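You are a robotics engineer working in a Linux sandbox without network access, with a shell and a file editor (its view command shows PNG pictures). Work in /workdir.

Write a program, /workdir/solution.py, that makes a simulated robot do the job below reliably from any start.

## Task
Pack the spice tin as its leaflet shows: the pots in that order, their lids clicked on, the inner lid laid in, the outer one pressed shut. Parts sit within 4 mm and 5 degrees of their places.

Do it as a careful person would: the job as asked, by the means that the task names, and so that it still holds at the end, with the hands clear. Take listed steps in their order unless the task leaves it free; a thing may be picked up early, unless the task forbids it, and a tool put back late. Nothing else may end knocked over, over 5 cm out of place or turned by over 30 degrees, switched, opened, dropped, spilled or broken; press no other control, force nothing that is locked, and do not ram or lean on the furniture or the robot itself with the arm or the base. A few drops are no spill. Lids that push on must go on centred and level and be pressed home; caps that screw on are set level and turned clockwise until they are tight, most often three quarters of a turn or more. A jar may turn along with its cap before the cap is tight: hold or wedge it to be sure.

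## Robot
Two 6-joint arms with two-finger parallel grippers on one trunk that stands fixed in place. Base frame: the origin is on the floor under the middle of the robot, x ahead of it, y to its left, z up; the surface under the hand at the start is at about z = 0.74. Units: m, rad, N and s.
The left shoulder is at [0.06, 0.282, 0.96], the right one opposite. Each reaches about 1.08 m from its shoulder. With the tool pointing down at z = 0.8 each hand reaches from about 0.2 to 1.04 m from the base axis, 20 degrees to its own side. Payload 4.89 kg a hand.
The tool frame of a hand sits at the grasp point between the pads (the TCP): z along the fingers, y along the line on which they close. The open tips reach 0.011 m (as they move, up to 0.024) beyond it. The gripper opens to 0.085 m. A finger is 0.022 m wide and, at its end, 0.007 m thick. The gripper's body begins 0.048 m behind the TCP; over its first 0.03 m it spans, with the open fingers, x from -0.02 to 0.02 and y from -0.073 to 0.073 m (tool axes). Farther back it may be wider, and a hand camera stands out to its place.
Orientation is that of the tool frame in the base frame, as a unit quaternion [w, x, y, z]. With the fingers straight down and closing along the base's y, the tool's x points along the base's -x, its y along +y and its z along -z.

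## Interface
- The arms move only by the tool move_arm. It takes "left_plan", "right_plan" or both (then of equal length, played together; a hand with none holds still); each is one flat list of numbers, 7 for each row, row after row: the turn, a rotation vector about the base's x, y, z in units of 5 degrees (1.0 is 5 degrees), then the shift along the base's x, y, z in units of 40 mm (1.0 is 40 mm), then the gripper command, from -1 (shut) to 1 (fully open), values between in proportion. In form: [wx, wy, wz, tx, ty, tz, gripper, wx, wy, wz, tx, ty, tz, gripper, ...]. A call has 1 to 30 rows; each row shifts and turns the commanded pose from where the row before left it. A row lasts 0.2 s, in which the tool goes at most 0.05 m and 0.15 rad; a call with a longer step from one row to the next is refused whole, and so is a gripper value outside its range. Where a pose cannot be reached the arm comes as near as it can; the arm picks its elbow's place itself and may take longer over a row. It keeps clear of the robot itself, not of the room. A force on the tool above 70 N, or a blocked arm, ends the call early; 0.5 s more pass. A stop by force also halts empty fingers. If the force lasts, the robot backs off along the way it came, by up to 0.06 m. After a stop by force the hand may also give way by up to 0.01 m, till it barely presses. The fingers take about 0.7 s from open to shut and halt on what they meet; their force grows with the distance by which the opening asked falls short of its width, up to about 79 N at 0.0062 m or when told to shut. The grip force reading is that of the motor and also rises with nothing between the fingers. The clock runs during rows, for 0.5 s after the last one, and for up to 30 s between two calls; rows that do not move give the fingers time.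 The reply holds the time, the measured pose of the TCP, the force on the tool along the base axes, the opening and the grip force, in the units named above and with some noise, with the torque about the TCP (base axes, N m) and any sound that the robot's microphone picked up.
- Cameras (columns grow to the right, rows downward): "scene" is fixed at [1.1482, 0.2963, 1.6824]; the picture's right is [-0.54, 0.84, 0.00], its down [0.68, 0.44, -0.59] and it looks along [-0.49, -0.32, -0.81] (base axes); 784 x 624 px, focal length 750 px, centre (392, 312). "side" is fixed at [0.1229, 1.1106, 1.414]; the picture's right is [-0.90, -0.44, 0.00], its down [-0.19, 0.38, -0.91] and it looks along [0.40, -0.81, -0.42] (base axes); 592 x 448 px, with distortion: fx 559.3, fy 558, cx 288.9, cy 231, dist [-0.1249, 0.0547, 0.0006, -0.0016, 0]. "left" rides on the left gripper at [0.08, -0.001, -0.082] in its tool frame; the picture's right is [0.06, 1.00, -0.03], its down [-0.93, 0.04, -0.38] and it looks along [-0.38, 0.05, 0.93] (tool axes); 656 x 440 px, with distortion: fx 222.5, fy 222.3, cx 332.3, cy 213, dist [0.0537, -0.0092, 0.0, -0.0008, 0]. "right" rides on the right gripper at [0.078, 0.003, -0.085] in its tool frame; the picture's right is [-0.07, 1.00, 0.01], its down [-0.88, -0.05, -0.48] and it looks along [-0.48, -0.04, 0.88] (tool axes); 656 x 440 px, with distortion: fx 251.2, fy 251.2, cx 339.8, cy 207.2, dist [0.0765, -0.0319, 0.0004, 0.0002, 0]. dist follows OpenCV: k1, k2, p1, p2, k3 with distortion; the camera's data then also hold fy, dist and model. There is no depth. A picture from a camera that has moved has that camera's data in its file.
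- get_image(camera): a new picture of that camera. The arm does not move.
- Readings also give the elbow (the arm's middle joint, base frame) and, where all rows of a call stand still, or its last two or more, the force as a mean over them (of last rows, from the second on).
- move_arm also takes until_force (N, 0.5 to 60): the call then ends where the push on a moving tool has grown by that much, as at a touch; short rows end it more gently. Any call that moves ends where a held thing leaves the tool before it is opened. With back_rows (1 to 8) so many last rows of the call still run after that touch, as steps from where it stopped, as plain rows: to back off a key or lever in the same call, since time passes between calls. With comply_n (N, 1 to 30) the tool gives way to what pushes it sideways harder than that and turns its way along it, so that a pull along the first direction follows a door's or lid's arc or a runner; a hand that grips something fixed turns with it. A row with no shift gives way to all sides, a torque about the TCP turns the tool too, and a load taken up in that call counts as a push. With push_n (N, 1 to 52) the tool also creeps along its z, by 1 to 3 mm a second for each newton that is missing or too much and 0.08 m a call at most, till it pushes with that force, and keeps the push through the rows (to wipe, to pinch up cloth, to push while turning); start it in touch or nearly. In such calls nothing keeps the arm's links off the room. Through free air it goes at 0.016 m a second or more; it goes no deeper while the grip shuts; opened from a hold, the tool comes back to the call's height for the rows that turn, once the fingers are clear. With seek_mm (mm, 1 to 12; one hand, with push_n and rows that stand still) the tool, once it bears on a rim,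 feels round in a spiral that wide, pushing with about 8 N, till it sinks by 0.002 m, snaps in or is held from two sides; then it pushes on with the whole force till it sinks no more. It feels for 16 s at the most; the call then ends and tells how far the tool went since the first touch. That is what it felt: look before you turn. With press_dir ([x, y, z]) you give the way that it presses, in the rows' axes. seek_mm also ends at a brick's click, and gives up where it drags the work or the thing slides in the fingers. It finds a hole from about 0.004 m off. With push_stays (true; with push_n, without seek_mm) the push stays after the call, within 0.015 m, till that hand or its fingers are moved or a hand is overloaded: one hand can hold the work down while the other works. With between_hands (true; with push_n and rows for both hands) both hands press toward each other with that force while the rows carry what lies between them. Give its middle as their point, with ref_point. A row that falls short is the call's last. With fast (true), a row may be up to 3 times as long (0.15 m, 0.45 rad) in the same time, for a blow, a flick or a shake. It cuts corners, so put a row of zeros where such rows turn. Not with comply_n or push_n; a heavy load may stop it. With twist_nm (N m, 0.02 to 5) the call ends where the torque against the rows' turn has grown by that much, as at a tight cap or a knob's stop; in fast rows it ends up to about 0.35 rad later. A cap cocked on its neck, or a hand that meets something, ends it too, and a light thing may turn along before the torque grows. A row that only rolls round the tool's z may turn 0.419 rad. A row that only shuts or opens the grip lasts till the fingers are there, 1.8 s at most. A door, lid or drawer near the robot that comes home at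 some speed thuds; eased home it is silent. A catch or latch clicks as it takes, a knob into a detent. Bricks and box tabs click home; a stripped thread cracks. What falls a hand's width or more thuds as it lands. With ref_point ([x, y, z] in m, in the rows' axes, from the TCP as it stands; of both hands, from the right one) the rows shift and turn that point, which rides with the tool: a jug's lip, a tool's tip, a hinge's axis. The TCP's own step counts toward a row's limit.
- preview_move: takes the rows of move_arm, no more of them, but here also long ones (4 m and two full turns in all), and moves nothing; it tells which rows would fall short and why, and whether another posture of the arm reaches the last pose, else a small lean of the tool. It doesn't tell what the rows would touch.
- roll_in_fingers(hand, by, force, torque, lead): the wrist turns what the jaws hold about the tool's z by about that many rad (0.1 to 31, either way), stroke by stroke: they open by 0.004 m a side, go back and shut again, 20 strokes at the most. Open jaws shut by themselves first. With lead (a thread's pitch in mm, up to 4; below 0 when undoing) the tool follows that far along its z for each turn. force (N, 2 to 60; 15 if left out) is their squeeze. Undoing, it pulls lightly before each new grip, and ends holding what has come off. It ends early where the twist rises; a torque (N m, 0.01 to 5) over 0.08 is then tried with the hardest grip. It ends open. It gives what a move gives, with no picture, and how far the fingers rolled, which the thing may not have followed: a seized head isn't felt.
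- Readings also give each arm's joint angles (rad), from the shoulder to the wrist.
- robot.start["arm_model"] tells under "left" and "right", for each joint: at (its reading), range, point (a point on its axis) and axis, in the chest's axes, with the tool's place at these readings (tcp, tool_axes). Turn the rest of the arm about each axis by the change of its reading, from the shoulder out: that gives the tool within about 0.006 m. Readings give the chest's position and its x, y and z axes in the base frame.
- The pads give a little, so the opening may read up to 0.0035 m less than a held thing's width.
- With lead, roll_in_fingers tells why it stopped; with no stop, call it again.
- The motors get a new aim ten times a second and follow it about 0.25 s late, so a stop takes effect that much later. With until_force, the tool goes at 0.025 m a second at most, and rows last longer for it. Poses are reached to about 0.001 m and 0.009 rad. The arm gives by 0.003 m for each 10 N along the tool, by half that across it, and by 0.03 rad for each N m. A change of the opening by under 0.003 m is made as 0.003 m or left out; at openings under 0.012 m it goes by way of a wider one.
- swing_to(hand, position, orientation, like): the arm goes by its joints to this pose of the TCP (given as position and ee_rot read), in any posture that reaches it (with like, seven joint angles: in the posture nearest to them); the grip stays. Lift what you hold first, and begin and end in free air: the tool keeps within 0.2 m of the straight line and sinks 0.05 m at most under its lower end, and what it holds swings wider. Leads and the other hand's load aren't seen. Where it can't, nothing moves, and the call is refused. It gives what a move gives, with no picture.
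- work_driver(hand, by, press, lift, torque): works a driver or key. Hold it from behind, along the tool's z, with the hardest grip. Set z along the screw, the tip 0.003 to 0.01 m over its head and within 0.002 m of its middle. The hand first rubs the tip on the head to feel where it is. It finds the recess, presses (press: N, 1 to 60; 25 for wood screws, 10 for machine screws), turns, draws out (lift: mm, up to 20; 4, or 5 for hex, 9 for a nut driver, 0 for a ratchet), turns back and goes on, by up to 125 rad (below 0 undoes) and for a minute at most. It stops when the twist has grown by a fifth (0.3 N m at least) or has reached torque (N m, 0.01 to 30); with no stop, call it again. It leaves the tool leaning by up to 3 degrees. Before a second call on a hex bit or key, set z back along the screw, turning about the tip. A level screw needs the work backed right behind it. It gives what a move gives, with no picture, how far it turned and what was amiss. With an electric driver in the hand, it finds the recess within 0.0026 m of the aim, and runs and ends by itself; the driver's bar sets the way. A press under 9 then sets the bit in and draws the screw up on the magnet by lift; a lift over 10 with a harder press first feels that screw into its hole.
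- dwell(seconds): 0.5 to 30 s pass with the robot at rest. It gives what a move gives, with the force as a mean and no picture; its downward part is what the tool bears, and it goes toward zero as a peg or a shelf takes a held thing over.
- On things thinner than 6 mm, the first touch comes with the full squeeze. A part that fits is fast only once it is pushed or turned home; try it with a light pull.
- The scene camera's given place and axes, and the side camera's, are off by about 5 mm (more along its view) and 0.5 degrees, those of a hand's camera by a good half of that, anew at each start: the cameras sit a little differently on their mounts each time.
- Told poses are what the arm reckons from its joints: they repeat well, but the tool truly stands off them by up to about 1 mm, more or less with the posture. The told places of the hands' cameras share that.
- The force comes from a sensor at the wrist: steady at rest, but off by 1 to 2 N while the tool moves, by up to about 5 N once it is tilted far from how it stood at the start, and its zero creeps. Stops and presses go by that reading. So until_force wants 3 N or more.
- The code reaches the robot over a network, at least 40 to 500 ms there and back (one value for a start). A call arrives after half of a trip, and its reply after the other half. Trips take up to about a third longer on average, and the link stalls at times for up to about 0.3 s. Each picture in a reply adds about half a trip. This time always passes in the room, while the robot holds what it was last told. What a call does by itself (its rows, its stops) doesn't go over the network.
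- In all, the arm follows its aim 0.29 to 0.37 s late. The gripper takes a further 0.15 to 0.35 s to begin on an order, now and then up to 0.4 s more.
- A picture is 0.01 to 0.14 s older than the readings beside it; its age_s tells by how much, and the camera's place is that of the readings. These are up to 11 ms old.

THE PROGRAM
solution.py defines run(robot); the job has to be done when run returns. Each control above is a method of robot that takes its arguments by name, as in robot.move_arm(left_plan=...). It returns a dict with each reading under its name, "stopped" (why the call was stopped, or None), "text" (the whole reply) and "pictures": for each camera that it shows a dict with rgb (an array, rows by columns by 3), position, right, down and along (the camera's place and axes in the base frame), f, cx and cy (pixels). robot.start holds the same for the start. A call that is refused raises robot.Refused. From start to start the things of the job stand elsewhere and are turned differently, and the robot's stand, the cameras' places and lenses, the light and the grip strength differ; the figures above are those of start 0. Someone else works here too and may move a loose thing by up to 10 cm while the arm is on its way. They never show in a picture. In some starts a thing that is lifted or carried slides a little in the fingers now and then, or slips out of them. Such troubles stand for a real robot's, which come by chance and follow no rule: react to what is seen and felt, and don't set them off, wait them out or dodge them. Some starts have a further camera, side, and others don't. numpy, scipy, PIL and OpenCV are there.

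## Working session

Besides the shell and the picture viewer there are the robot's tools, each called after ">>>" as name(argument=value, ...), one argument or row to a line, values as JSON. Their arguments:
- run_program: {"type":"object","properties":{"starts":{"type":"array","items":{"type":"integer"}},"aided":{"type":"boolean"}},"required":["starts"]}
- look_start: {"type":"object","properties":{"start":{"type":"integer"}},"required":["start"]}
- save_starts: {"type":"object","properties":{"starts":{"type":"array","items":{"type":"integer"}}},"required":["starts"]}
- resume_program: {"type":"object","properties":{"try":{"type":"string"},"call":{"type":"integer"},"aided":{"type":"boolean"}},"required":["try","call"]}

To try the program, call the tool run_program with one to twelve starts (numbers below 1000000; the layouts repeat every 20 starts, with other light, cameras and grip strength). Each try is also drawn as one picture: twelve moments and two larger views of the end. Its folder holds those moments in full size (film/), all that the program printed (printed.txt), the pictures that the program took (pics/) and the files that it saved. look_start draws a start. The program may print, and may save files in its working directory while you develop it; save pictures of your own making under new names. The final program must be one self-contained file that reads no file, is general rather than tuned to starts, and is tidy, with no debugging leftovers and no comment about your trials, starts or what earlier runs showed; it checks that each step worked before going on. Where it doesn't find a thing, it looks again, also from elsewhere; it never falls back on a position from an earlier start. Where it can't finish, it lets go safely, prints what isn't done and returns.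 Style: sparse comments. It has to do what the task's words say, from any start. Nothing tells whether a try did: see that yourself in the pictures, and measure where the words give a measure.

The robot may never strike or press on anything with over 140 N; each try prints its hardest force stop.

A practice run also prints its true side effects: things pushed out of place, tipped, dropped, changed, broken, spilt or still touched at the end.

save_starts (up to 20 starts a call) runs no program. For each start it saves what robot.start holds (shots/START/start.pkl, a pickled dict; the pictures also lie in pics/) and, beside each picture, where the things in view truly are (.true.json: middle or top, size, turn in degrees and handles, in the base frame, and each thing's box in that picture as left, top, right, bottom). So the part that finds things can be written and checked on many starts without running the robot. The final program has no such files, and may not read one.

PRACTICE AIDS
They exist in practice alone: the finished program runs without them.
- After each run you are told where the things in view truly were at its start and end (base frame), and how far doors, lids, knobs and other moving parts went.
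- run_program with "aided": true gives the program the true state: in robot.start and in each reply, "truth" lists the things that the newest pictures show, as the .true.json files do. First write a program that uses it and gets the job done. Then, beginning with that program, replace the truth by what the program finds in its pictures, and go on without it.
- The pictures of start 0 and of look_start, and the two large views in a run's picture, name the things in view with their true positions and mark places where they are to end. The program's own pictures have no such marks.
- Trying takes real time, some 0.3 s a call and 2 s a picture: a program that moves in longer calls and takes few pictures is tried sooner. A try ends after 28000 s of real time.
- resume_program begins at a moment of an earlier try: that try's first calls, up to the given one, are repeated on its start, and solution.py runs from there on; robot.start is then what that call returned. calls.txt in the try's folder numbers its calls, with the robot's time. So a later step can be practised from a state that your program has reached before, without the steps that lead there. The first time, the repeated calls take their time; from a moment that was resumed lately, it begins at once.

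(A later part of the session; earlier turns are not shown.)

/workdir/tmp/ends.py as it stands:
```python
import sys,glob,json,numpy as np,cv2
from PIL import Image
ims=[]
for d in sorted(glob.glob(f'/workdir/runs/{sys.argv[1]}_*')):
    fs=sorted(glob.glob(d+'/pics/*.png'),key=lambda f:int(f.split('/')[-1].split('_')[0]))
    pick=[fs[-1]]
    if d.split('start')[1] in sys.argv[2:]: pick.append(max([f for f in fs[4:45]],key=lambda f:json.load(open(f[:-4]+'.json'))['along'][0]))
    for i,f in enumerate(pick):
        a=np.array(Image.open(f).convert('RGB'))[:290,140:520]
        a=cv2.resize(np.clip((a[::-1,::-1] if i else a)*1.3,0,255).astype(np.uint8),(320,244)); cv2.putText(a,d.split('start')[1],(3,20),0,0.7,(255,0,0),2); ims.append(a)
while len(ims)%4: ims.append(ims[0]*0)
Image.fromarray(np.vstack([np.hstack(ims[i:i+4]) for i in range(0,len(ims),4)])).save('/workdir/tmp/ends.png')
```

View /workdir/tmp/ends.png

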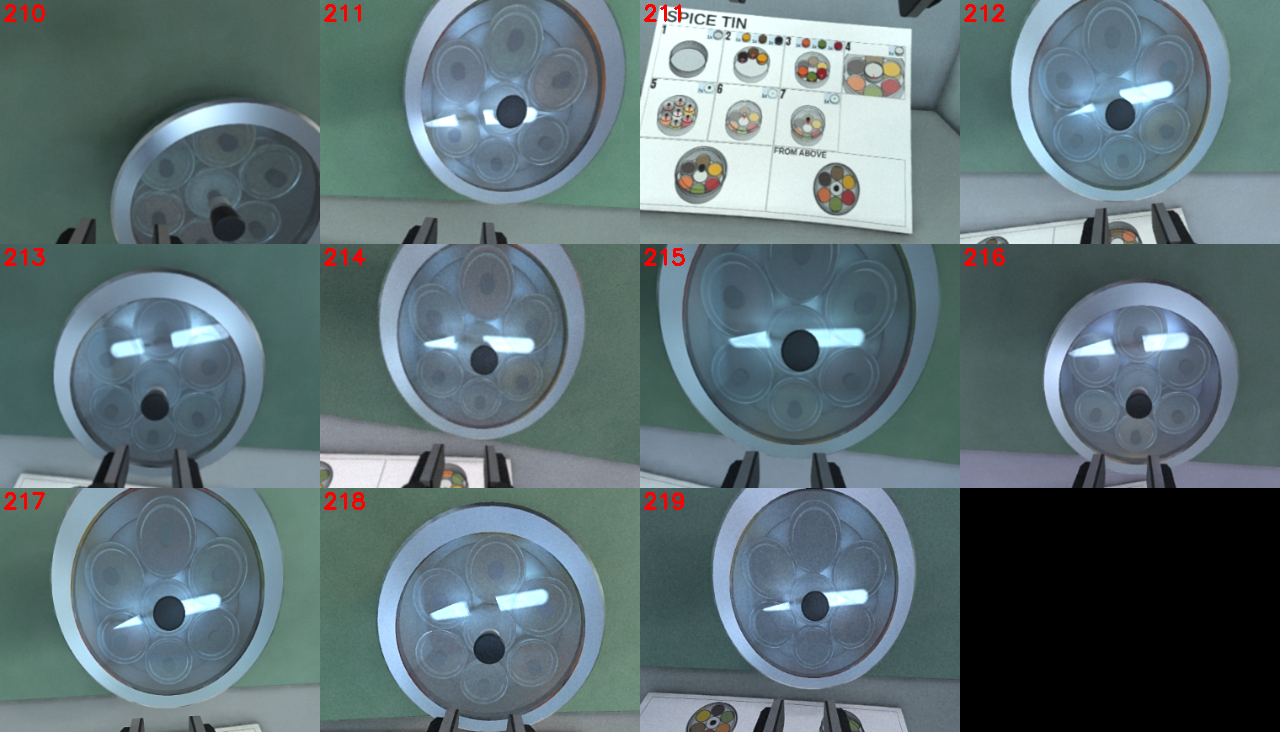

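>>> run_program(
  starts=[3300,3301,3302,3303,3304,3305,3306,3307,3308,3309],
)

```text
start 3300: the program ran to its end; ended at 810 s after 462 calls; force stops 0; side effects: none; picture: runs/022_start3300/film.png
truly, at the start (base frame, m): round steel spice tin middle [0.737, 0.034, 0.783], turned 80.0 degrees; orange lentil pot middle [0.58, 0.061, 0.766], turned 93.0 degrees; red chilli pot middle [0.589, -0.101, 0.766], turned 93.0 degrees; brown cumin pot middle [0.729, -0.122, 0.766], turned 93.0 degrees; green cardamom pot middle [0.546, -0.046, 0.766], turned -140.0 degrees; black mustard pot middle [0.562, 0.144, 0.766], turned 76.0 degrees; yellow turmeric pot middle [0.809, 0.166, 0.766], turned -51.0 degrees; white salt pot middle [0.723, 0.195, 0.766], turned 137.0 degrees; clear inner lid middle [0.725, 0.325, 0.757], turned -1.0 degrees; clear pot lid middle [0.806, -0.118, 0.759], turned 1.0 degrees; clear pot lid middle [0.555, 0.238, 0.759], turned 150.0 degrees; clear pot lid middle [0.607, -0.187, 0.759], turned 18.0 degrees; clear pot lid middle [0.553, 0.301, 0.759], turned -48.0 degrees; clear pot lid middle [0.578, -0.273, 0.759], turned 1.0 degrees; clear pot lid middle [0.544, 0.363, 0.759], turned -101.0 degrees; clear pot lid middle [0.611, -0.355, 0.759], turned -169.0 degrees
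truly, at the end (base frame, m): round steel spice tin middle [0.739, 0.035, 0.783], turned 81.0 degrees; orange lentil pot middle [0.764, 0.081, 0.77], turned -175.0 degrees; red chilli pot middle [0.793, 0.035, 0.77], turned 106.0 degrees; brown cumin pot middle [0.765, -0.011, 0.77], turned 4.0 degrees; green cardamom pot middle [0.711, -0.011, 0.77], turned 15.0 degrees; black mustard pot middle [0.685, 0.035, 0.77], turned -89.0 degrees; yellow turmeric pot middle [0.711, 0.082, 0.77], turned 47.0 degrees; white salt pot middle [0.738, 0.035, 0.77], turned 139.0 degrees; clear inner lid middle [0.739, 0.035, 0.81], turned -15.0 degrees; clear pot lid middle [0.765, -0.011, 0.791], turned -73.0 degrees; clear pot lid middle [0.764, 0.081, 0.791], turned -165.0 degrees; clear pot lid middle [0.793, 0.035, 0.791], turned 20.0 degrees; clear pot lid middle [0.711, 0.082, 0.791], turned 57.0 degrees; clear pot lid middle [0.685, 0.035, 0.791], turned 165.0 degrees; clear pot lid middle [0.738, 0.035, 0.791], turned -163.0 degrees; clear pot lid middle [0.711, -0.011, 0.791], turned 10.0 degrees
packing pot 6: the green pot slipped out of the fingers
The tin is packed and shut.

start 3301: the program ran to its end; ended at 1025 s after 503 calls; force stops 0; side effects: none; picture: runs/022_start3301/film.png
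truly, at the start (base frame, m): round steel spice tin middle [0.753, -0.006, 0.791], turned 92.0 degrees; red chilli pot middle [0.734, -0.16, 0.772], turned -177.0 degrees; yellow turmeric pot middle [0.579, 0.012, 0.772], turned -123.0 degrees; black mustard pot middle [0.591, 0.101, 0.772], turned -89.0 degrees; orange lentil pot middle [0.841, 0.152, 0.772], turned 153.0 degrees; brown cumin pot middle [0.713, 0.143, 0.772], turned 131.0 degrees; green cardamom pot middle [0.592, -0.166, 0.772], turned 155.0 degrees; white salt pot middle [0.576, -0.075, 0.772], turned -117.0 degrees; clear inner lid middle [0.735, 0.29, 0.762], turned -142.0 degrees; clear pot lid middle [0.844, -0.166, 0.764], turned -41.0 degrees; clear pot lid middle [0.601, 0.171, 0.764], turned 118.0 degrees; clear pot lid middle [0.592, -0.235, 0.764], turned -94.0 degrees; clear pot lid middle [0.579, 0.236, 0.764], turned 39.0 degrees; clear pot lid middle [0.615, -0.304, 0.764], turned 2.0 degrees; clear pot lid middle [0.561, 0.319, 0.764], turned -81.0 degrees; clear pot lid middle [0.62, -0.377, 0.764], turned 129.0 degrees
truly, at the end (base frame, m): round steel spice tin middle [0.755, -0.006, 0.791], turned 92.0 degrees; red chilli pot middle [0.785, 0.045, 0.776], turned -164.0 degrees; yellow turmeric pot middle [0.814, -0.005, 0.776], turned -92.0 degrees; black mustard pot middle [0.783, -0.058, 0.776], turned -132.0 degrees; orange lentil pot middle [0.725, -0.056, 0.776], turned 47.0 degrees; brown cumin pot middle [0.697, -0.006, 0.776], turned -16.0 degrees; green cardamom pot middle [0.725, 0.044, 0.776], turned -101.0 degrees; white salt pot middle [0.755, -0.005, 0.776], turned -113.0 degrees; clear inner lid middle [0.754, -0.006, 0.819], turned -172.0 degrees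; clear pot lid middle [0.783, -0.058, 0.799], turned -97.0 degrees; clear pot lid middle [0.814, -0.005, 0.799], turned 88.0 degrees; clear pot lid middle [0.697, -0.006, 0.799], turned 71.0 degrees; clear pot lid middle [0.785, 0.045, 0.799], turned 23.0 degrees; clear pot lid middle [0.725, -0.056, 0.799], turned -103.0 degrees; clear pot lid middle [0.725, 0.044, 0.799], turned -52.0 degrees; clear pot lid middle [0.755, -0.005, 0.799], turned 174.0 degrees
The tin is packed and shut.

start 3302: the program ran to its end; ended at 838 s after 476 calls; force stops 0; side effects: none; picture: runs/022_start3302/film.png
truly, at the start (base frame, m): round steel spice tin middle [0.697, -0.14, 0.791], turned 89.0 degrees; yellow turmeric pot middle [0.524, -0.07, 0.773], turned 133.0 degrees; green cardamom pot middle [0.466, 0.027, 0.769], turned -102.0 degrees; black mustard pot middle [0.501, -0.239, 0.773], turned 86.0 degrees; red chilli pot middle [0.652, 0.024, 0.773], turned -142.0 degrees; brown cumin pot middle [0.741, 0.03, 0.773], turned 51.0 degrees; orange lentil pot middle [0.629, -0.281, 0.773], turned 9.0 degrees; white salt pot middle [0.447, -0.147, 0.763], turned 177.0 degrees; clear inner lid middle [0.695, 0.18, 0.764], turned 1.0 degrees; clear pot lid middle [0.737, -0.272, 0.766], turned 98.0 degrees; clear pot lid middle [0.542, 0.123, 0.766], turned -147.0 degrees; clear pot lid middle [0.523, -0.304, 0.766], turned 102.0 degrees; clear pot lid middle [0.547, 0.189, 0.766], turned -59.0 degrees; clear pot lid middle [0.506, -0.387, 0.766], turned -144.0 degrees; clear pot lid middle [0.525, 0.29, 0.766], turned 53.0 degrees; clear pot lid middle [0.49, -0.462, 0.766], turned 115.0 degrees
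truly, at the end (base frame, m): round steel spice tin middle [0.696, -0.14, 0.791], turned 89.0 degrees; yellow turmeric pot middle [0.724, -0.093, 0.777], turned 164.0 degrees; green cardamom pot middle [0.751, -0.14, 0.777], turned -73.0 degrees; black mustard pot middle [0.723, -0.187, 0.777], turned 11.0 degrees; red chilli pot middle [0.67, -0.187, 0.777], turned 69.0 degrees; brown cumin pot middle [0.642, -0.14, 0.777], turned -159.0 degrees; orange lentil pot middle [0.669, -0.092, 0.777], turned 114.0 degrees; white salt pot middle [0.696, -0.14, 0.777], turned 178.0 degrees; clear inner lid middle [0.697, -0.14, 0.817], turned -13.0 degrees; clear pot lid middle [0.723, -0.187, 0.798], turned 83.0 degrees; clear pot lid middle [0.724, -0.093, 0.798], turned -146.0 degrees; clear pot lid middle [0.751, -0.14, 0.798], turned 118.0 degrees; clear pot lid middle [0.669, -0.092, 0.798], turned 45.0 degrees; clear pot lid middle [0.642, -0.14, 0.798], turned 21.0 degrees; clear pot lid middle [0.696, -0.14, 0.798], turned 159.0 degrees; clear pot lid middle [0.67, -0.187, 0.798], turned 56.0 degrees
packing pot 1: the fingers missed the black pot
The tin is packed and shut.

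start 3303: the program ran to its end; ended at 847 s after 497 calls; force stops 0; side effects: none; picture: runs/022_start3303/film.png
truly, at the start (base frame, m): round steel spice tin middle [0.724, -0.083, 0.785], turned 86.0 degrees; green cardamom pot middle [0.667, 0.043, 0.767], turned 46.0 degrees; brown cumin pot middle [0.591, -0.196, 0.767], turned -161.0 degrees; black mustard pot middle [0.693, -0.232, 0.767], turned 72.0 degrees; yellow turmeric pot middle [0.542, 0.025, 0.767], turned 151.0 degrees; red chilli pot middle [0.756, 0.073, 0.767], turned -14.0 degrees; orange lentil pot middle [0.532, -0.042, 0.767], turned -12.0 degrees; white salt pot middle [0.487, -0.155, 0.763], turned 96.0 degrees; clear inner lid middle [0.727, 0.197, 0.758], turned 147.0 degrees; clear pot lid middle [0.783, -0.241, 0.76], turned 166.0 degrees; clear pot lid middle [0.555, 0.12, 0.76], turned -68.0 degrees; clear pot lid middle [0.564, -0.286, 0.76], turned 122.0 degrees; clear pot lid middle [0.535, 0.201, 0.76], turned 106.0 degrees; clear pot lid middle [0.535, -0.37, 0.76], turned -114.0 degrees; clear pot lid middle [0.532, 0.273, 0.76], turned 104.0 degrees; clear pot lid middle [0.519, -0.466, 0.76], turned -10.0 degrees
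truly, at the end (base frame, m): round steel spice tin middle [0.724, -0.083, 0.785], turned 86.0 degrees; green cardamom pot middle [0.752, -0.034, 0.771], turned 15.0 degrees; brown cumin pot middle [0.78, -0.083, 0.771], turned -175.0 degrees; black mustard pot middle [0.753, -0.131, 0.771], turned -33.0 degrees; yellow turmeric pot middle [0.696, -0.131, 0.771], turned 2.0 degrees; red chilli pot middle [0.668, -0.083, 0.771], turned 135.0 degrees; orange lentil pot middle [0.696, -0.035, 0.771], turned 67.0 degrees; white salt pot middle [0.724, -0.083, 0.771], turned 95.0 degrees; clear inner lid middle [0.724, -0.083, 0.813], turned 132.0 degrees; clear pot lid middle [0.753, -0.131, 0.793], turned 107.0 degrees; clear pot lid middle [0.752, -0.034, 0.793], turned -8.0 degrees; clear pot lid middle [0.78, -0.083, 0.793], turned 137.0 degrees; clear pot lid middle [0.696, -0.035, 0.793], turned -103.0 degrees; clear pot lid middle [0.668, -0.083, 0.793], turned 139.0 degrees; clear pot lid middle [0.724, -0.083, 0.793], turned -136.0 degrees; clear pot lid middle [0.696, -0.131, 0.793], turned -83.0 degrees
clicking the lid onto pot 5: the pot lid slipped out of the fingers
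The tin is packed and shut.

start 3304: the program ran to its end; ended at 862 s after 503 calls; force stops 0; side effects: none; picture: runs/022_start3304/film.png
truly, at the start (base frame, m): round steel spice tin middle [0.735, 0.07, 0.785], turned 91.0 degrees; green cardamom pot middle [0.565, 0.111, 0.767], turned 91.0 degrees; brown cumin pot middle [0.688, 0.258, 0.767], turned 4.0 degrees; black mustard pot middle [0.796, 0.25, 0.767], turned -137.0 degrees; yellow turmeric pot middle [0.54, 0.029, 0.767], turned -52.0 degrees; red chilli pot middle [0.559, -0.049, 0.767], turned 131.0 degrees; orange lentil pot middle [0.543, 0.196, 0.767], turned -41.0 degrees; white salt pot middle [0.705, -0.057, 0.767], turned 133.0 degrees; clear inner lid middle [0.75, 0.374, 0.757], turned -113.0 degrees; clear pot lid middle [0.804, -0.049, 0.76], turned -179.0 degrees; clear pot lid middle [0.548, 0.29, 0.76], turned 49.0 degrees; clear pot lid middle [0.571, -0.118, 0.76], turned 128.0 degrees; clear pot lid middle [0.555, 0.371, 0.76], turned -77.0 degrees; clear pot lid middle [0.583, -0.186, 0.76], turned -28.0 degrees; clear pot lid middle [0.54, 0.476, 0.76], turned -20.0 degrees; clear pot lid middle [0.54, -0.285, 0.76], turned 100.0 degrees
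truly, at the end (base frame, m): round steel spice tin middle [0.737, 0.07, 0.785], turned 91.0 degrees; green cardamom pot middle [0.764, 0.119, 0.771], turned 165.0 degrees; brown cumin pot middle [0.793, 0.07, 0.771], turned 5.0 degrees; black mustard pot middle [0.764, 0.022, 0.771], turned -87.0 degrees; yellow turmeric pot middle [0.709, 0.022, 0.771], turned -138.0 degrees; red chilli pot middle [0.681, 0.07, 0.771], turned -17.0 degrees; orange lentil pot middle [0.708, 0.118, 0.771], turned 96.0 degrees; white salt pot middle [0.736, 0.07, 0.771], turned 106.0 degrees; clear inner lid middle [0.737, 0.069, 0.812], turned -127.0 degrees; clear pot lid middle [0.764, 0.022, 0.793], turned 152.0 degrees; clear pot lid middle [0.764, 0.119, 0.793], turned 95.0 degrees; clear pot lid middle [0.793, 0.07, 0.793], turned 130.0 degrees; clear pot lid middle [0.708, 0.118, 0.793], turned 14.0 degrees; clear pot lid middle [0.681, 0.07, 0.793], turned 107.0 degrees; clear pot lid middle [0.736, 0.07, 0.793], turned -95.0 degrees; clear pot lid middle [0.709, 0.022, 0.793], turned -95.0 degrees
packing pot 1: the black pot slipped out of the fingers
packing pot 6: the yellow pot slipped out of the fingers
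The tin is packed and shut.

start 3305: the program ran to its end; ended at 997 s after 510 calls; force stops 0; side effects: none; picture: runs/022_start3305/film.png
truly, at the start (base frame, m): round steel spice tin middle [0.681, -0.03, 0.779], turned 102.0 degrees; brown cumin pot middle [0.649, 0.116, 0.759], turned 59.0 degrees; yellow turmeric pot middle [0.517, -0.071, 0.759], turned -122.0 degrees; orange lentil pot middle [0.653, -0.188, 0.759], turned 41.0 degrees; red chilli pot middle [0.732, 0.107, 0.759], turned -28.0 degrees; black mustard pot middle [0.5, -0.143, 0.759], turned 148.0 degrees; green cardamom pot middle [0.544, 0.094, 0.759], turned 70.0 degrees; white salt pot middle [0.54, 0.014, 0.759], turned -168.0 degrees; clear inner lid middle [0.702, 0.252, 0.748], turned 100.0 degrees; clear pot lid middle [0.728, -0.178, 0.751], turned -172.0 degrees; clear pot lid middle [0.525, 0.172, 0.751], turned -2.0 degrees; clear pot lid middle [0.517, -0.212, 0.751], turned 67.0 degrees; clear pot lid middle [0.531, 0.255, 0.751], turned -93.0 degrees; clear pot lid middle [0.489, -0.322, 0.751], turned -177.0 degrees; clear pot lid middle [0.553, 0.324, 0.751], turned 87.0 degrees; clear pot lid middle [0.488, -0.396, 0.751], turned -72.0 degrees
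truly, at the end (base frame, m): round steel spice tin middle [0.682, -0.031, 0.779], turned 102.0 degrees; brown cumin pot middle [0.713, 0.023, 0.763], turned 136.0 degrees; yellow turmeric pot middle [0.742, -0.031, 0.763], turned -120.0 degrees; orange lentil pot middle [0.712, -0.084, 0.763], turned -64.0 degrees; red chilli pot middle [0.651, -0.084, 0.763], turned 165.0 degrees; black mustard pot middle [0.621, -0.03, 0.763], turned -44.0 degrees; green cardamom pot middle [0.651, 0.024, 0.763], turned 143.0 degrees; white salt pot middle [0.681, -0.03, 0.763], turned -166.0 degrees; clear inner lid middle [0.682, -0.03, 0.809], turned 69.0 degrees; clear pot lid middle [0.712, -0.084, 0.787], turned 159.0 degrees; clear pot lid middle [0.742, -0.031, 0.787], turned 13.0 degrees; clear pot lid middle [0.621, -0.03, 0.787], turned -127.0 degrees; clear pot lid middle [0.713, 0.023, 0.787], turned -33.0 degrees; clear pot lid middle [0.651, -0.084, 0.787], turned 80.0 degrees; clear pot lid middle [0.651, 0.024, 0.787], turned 117.0 degrees; clear pot lid middle [0.681, -0.03, 0.787], turned 2.0 degrees
packing pot 2: the yellow pot slipped out of the fingers
packing pot 2: the yellow pot slipped out of the fingers
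packing pot 3: the fingers met something over the brown pot
The tin is packed and shut.

start 3306: the program ran to its end; ended at 914 s after 445 calls; force stops 0; side effects: none; picture: runs/022_start3306/film.png
truly, at the start (base frame, m): round steel spice tin middle [0.771, -0.034, 0.776], turned 91.0 degrees; yellow turmeric pot middle [0.935, 0.158, 0.749], turned 95.0 degrees; red chilli pot middle [0.626, 0.084, 0.759], turned 58.0 degrees; brown cumin pot middle [0.599, -0.065, 0.759], turned -60.0 degrees; black mustard pot middle [0.602, 0.008, 0.759], turned -169.0 degrees; orange lentil pot middle [0.759, 0.113, 0.759], turned -83.0 degrees; green cardamom pot middle [0.747, -0.183, 0.759], turned -175.0 degrees; white salt pot middle [0.615, -0.128, 0.759], turned 44.0 degrees; clear inner lid middle [0.775, 0.275, 0.749], turned 18.0 degrees; clear pot lid middle [0.829, -0.192, 0.752], turned -86.0 degrees; clear pot lid middle [0.637, 0.165, 0.752], turned -115.0 degrees; clear pot lid middle [0.589, -0.215, 0.752], turned -119.0 degrees; clear pot lid middle [0.62, 0.273, 0.752], turned -62.0 degrees; clear pot lid middle [0.615, -0.286, 0.752], turned 12.0 degrees; clear pot lid middle [0.626, 0.351, 0.752], turned 57.0 degrees; clear pot lid middle [0.578, -0.385, 0.752], turned -132.0 degrees
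truly, at the end (base frame, m): round steel spice tin middle [0.773, -0.034, 0.776], turned 91.0 degrees; yellow turmeric pot middle [0.799, 0.012, 0.762], turned 169.0 degrees; red chilli pot middle [0.826, -0.034, 0.762], turned 76.0 degrees; brown cumin pot middle [0.799, -0.081, 0.762], turned 165.0 degrees; black mustard pot middle [0.745, -0.08, 0.762], turned 103.0 degrees; orange lentil pot middle [0.718, -0.034, 0.762], turned 143.0 degrees; green cardamom pot middle [0.745, 0.012, 0.762], turned -100.0 degrees; white salt pot middle [0.771, -0.035, 0.762], turned 60.0 degrees; clear inner lid middle [0.773, -0.034, 0.803], turned -12.0 degrees; clear pot lid middle [0.799, -0.081, 0.783], turned -146.0 degrees; clear pot lid middle [0.826, -0.034, 0.783], turned -114.0 degrees; clear pot lid middle [0.718, -0.034, 0.783], turned 33.0 degrees; clear pot lid middle [0.799, 0.012, 0.783], turned -15.0 degrees; clear pot lid middle [0.745, -0.08, 0.783], turned -92.0 degrees; clear pot lid middle [0.745, 0.012, 0.783], turned -122.0 degrees; clear pot lid middle [0.771, -0.035, 0.783], turned -28.0 degrees
The tin is packed and shut.

start 3307: the program ran to its end; ended at 924 s after 477 calls; force stops 0; side effects: none; picture: runs/022_start3307/film.png
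truly, at the start (base frame, m): round steel spice tin middle [0.696, -0.123, 0.791], turned 69.0 degrees; brown cumin pot middle [0.512, -0.043, 0.772], turned 135.0 degrees; yellow turmeric pot middle [0.772, 0.023, 0.772], turned 61.0 degrees; green cardamom pot middle [0.665, 0.064, 0.772], turned 142.0 degrees; red chilli pot middle [0.549, 0.032, 0.772], turned 25.0 degrees; orange lentil pot middle [0.507, -0.124, 0.772], turned -104.0 degrees; black mustard pot middle [0.52, -0.198, 0.772], turned 50.0 degrees; white salt pot middle [0.628, -0.251, 0.772], turned -153.0 degrees; clear inner lid middle [0.741, 0.195, 0.762], turned 115.0 degrees; clear pot lid middle [0.727, -0.291, 0.764], turned -52.0 degrees; clear pot lid middle [0.542, 0.116, 0.764], turned -49.0 degrees; clear pot lid middle [0.475, -0.286, 0.764], turned -159.0 degrees; clear pot lid middle [0.573, 0.212, 0.764], turned -141.0 degrees; clear pot lid middle [0.501, -0.373, 0.764], turned 164.0 degrees; clear pot lid middle [0.591, 0.289, 0.764], turned 0.0 degrees; clear pot lid middle [0.456, -0.473, 0.764], turned 90.0 degrees
truly, at the end (base frame, m): round steel spice tin middle [0.698, -0.122, 0.791], turned 70.0 degrees; brown cumin pot middle [0.727, -0.072, 0.776], turned 165.0 degrees; yellow turmeric pot middle [0.756, -0.122, 0.776], turned 31.0 degrees; green cardamom pot middle [0.726, -0.174, 0.776], turned 113.0 degrees; red chilli pot middle [0.667, -0.172, 0.776], turned -126.0 degrees; orange lentil pot middle [0.638, -0.122, 0.776], turned -120.0 degrees; black mustard pot middle [0.668, -0.072, 0.776], turned 105.0 degrees; white salt pot middle [0.697, -0.123, 0.776], turned -168.0 degrees; clear inner lid middle [0.698, -0.122, 0.82], turned 101.0 degrees;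 clear pot lid middle [0.726, -0.174, 0.799], turned -96.0 degrees; clear pot lid middle [0.756, -0.122, 0.799], turned -48.0 degrees; clear pot lid middle [0.638, -0.122, 0.799], turned 5.0 degrees; clear pot lid middle [0.727, -0.072, 0.799], turned -80.0 degrees; clear pot lid middle [0.667, -0.172, 0.799], turned 90.0 degrees; clear pot lid middle [0.668, -0.072, 0.799], turned -165.0 degrees; clear pot lid middle [0.697, -0.123, 0.799], turned 150.0 degrees
packing pot 1: the green pot slipped out of the fingers
laying the inner lid in: the inner lid slipped out of the fingers
The tin is packed and shut.

start 3308: the program ran to its end; ended at 1118 s after 499 calls; force stops 0; side effects: none; picture: runs/022_start3308/film.png
truly, at the start (base frame, m): round steel spice tin middle [0.848, -0.082, 0.779], turned 102.0 degrees; orange lentil pot middle [0.804, 0.067, 0.761], turned -159.0 degrees; black mustard pot middle [0.641, -0.079, 0.761], turned 120.0 degrees; red chilli pot middle [0.675, 0.078, 0.761], turned 1.0 degrees; brown cumin pot middle [0.894, 0.087, 0.761], turned 13.0 degrees; yellow turmeric pot middle [0.66, 0.003, 0.761], turned -160.0 degrees; green cardamom pot middle [0.642, -0.152, 0.761], turned -18.0 degrees; white salt pot middle [0.76, -0.242, 0.761], turned 168.0 degrees; clear inner lid middle [0.881, 0.261, 0.752], turned 9.0 degrees; clear pot lid middle [0.86, -0.245, 0.754], turned 58.0 degrees; clear pot lid middle [0.69, 0.158, 0.754], turned -65.0 degrees; clear pot lid middle [0.622, -0.265, 0.754], turned 72.0 degrees; clear pot lid middle [0.702, 0.223, 0.754], turned -93.0 degrees; clear pot lid middle [0.608, -0.341, 0.754], turned -117.0 degrees; clear pot lid middle [0.693, 0.305, 0.754], turned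 72.0 degrees; clear pot lid middle [0.601, -0.429, 0.754], turned -5.0 degrees
truly, at the end (base frame, m): round steel spice tin middle [0.849, -0.081, 0.779], turned 102.0 degrees; orange lentil pot middle [0.877, -0.034, 0.765], turned -161.0 degrees; black mustard pot middle [0.904, -0.082, 0.765], turned 74.0 degrees; red chilli pot middle [0.877, -0.13, 0.765], turned -89.0 degrees; brown cumin pot middle [0.821, -0.13, 0.765], turned -124.0 degrees; yellow turmeric pot middle [0.793, -0.082, 0.765], turned 49.0 degrees; green cardamom pot middle [0.822, -0.033, 0.765], turned 87.0 degrees; white salt pot middle [0.848, -0.082, 0.765], turned 180.0 degrees; clear inner lid middle [0.85, -0.082, 0.807], turned -21.0 degrees; clear pot lid middle [0.877, -0.13, 0.787], turned -1.0 degrees; clear pot lid middle [0.877, -0.034, 0.787], turned -33.0 degrees; clear pot lid middle [0.904, -0.082, 0.787], turned 87.0 degrees; clear pot lid middle [0.822, -0.033, 0.787], turned 11.0 degrees; clear pot lid middle [0.793, -0.082, 0.787], turned 48.0 degrees; clear pot lid middle [0.848, -0.082, 0.787], turned -34.0 degrees; clear pot lid middle [0.821, -0.13, 0.787], turned -79.0 degrees
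The tin is packed and shut.

start 3309: the program ran to its end; ended at 1192 s after 521 calls; force stops 0; side effects: none; picture: runs/022_start3309/film.png
truly, at the start (base frame, m): round steel spice tin middle [0.677, 0.048, 0.79], turned 110.0 degrees; orange lentil pot middle [0.645, 0.207, 0.771], turned -105.0 degrees; yellow turmeric pot middle [0.527, -0.031, 0.771], turned -61.0 degrees; green cardamom pot middle [0.731, 0.191, 0.771], turned -45.0 degrees; black mustard pot middle [0.655, -0.103, 0.771], turned 176.0 degrees; red chilli pot middle [0.495, 0.05, 0.771], turned 74.0 degrees; brown cumin pot middle [0.519, -0.102, 0.771], turned -54.0 degrees; white salt pot middle [0.489, 0.138, 0.771], turned -27.0 degrees; clear inner lid middle [0.664, 0.338, 0.761], turned -54.0 degrees; clear pot lid middle [0.766, -0.093, 0.764], turned 18.0 degrees; clear pot lid middle [0.472, 0.222, 0.764], turned 156.0 degrees; clear pot lid middle [0.555, -0.168, 0.764], turned -150.0 degrees; clear pot lid middle [0.458, 0.309, 0.764], turned -155.0 degrees; clear pot lid middle [0.57, -0.269, 0.764], turned 27.0 degrees; clear pot lid middle [0.477, 0.402, 0.764], turned -43.0 degrees; clear pot lid middle [0.562, -0.342, 0.764], turned 174.0 degrees
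truly, at the end (base frame, m): round steel spice tin middle [0.678, 0.047, 0.79], turned 111.0 degrees; orange lentil pot middle [0.707, 0.098, 0.775], turned -112.0 degrees; yellow turmeric pot middle [0.737, 0.047, 0.775], turned -101.0 degrees; green cardamom pot middle [0.707, -0.004, 0.775], turned -150.0 degrees; black mustard pot middle [0.647, -0.005, 0.775], turned 26.0 degrees; red chilli pot middle [0.618, 0.047, 0.775], turned -73.0 degrees; brown cumin pot middle [0.648, 0.099, 0.775], turned 50.0 degrees; white salt pot middle [0.678, 0.047, 0.775], turned -29.0 degrees; clear inner lid middle [0.678, 0.046, 0.82], turned -68.0 degrees; clear pot lid middle [0.707, -0.004, 0.799], turned -42.0 degrees; clear pot lid middle [0.707, 0.098, 0.799], turned -143.0 degrees; clear pot lid middle [0.737, 0.047, 0.799], turned -149.0 degrees; clear pot lid middle [0.648, 0.099, 0.799], turned -49.0 degrees; clear pot lid middle [0.618, 0.047, 0.799], turned -168.0 degrees; clear pot lid middle [0.678, 0.047, 0.799], turned -103.0 degrees; clear pot lid middle [0.647, -0.005, 0.799], turned 11.0 degrees
finding the kit: the mat was not where the camera saw it
packing pot 3: the orange pot slipped out of the fingers
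The tin is packed and shut.
```

```bash
cd /workdir && python tmp/ends.py 022 && cmp solution.py tmp/final_021.py && echo same && python -m py_compile solution.py && wc -l solution.py && grep -n -E "open\(|pickle|truth|np\.save|imwrite|\.save\(" solution.py
```

```text
same
1635 solution.py
```

View /workdir/tmp/ends.png

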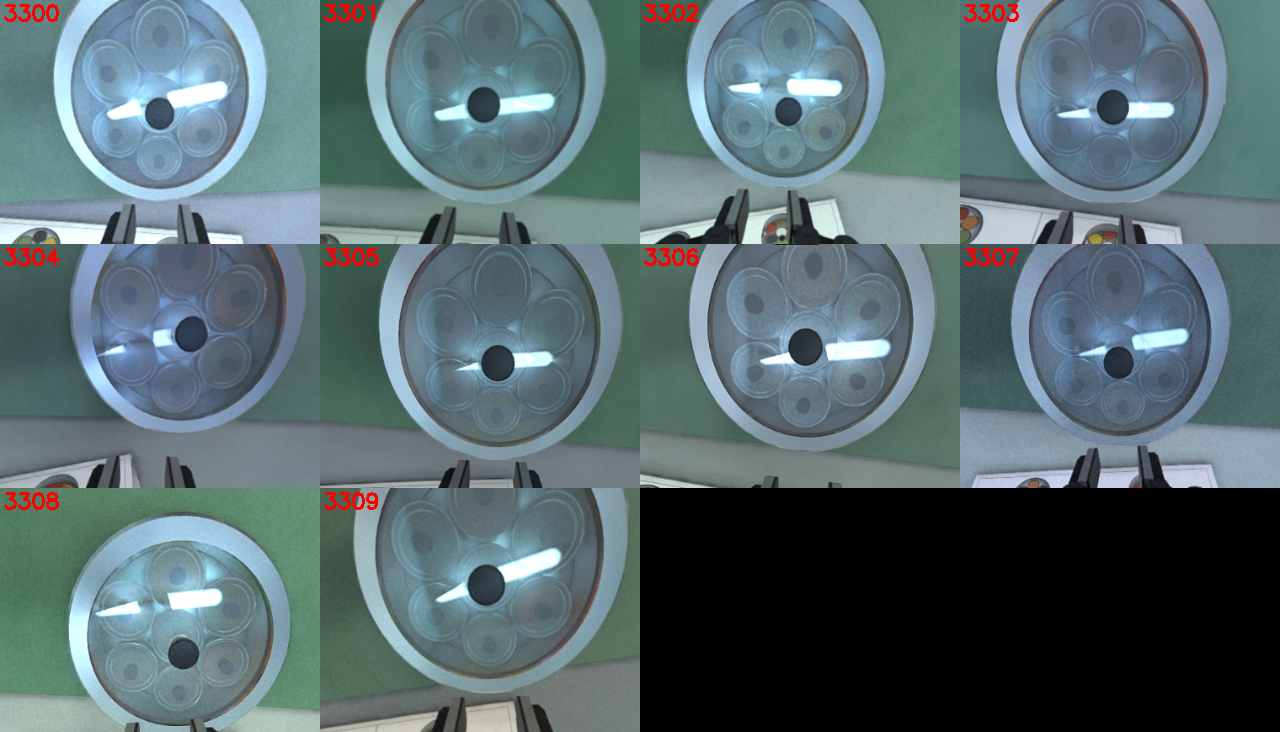

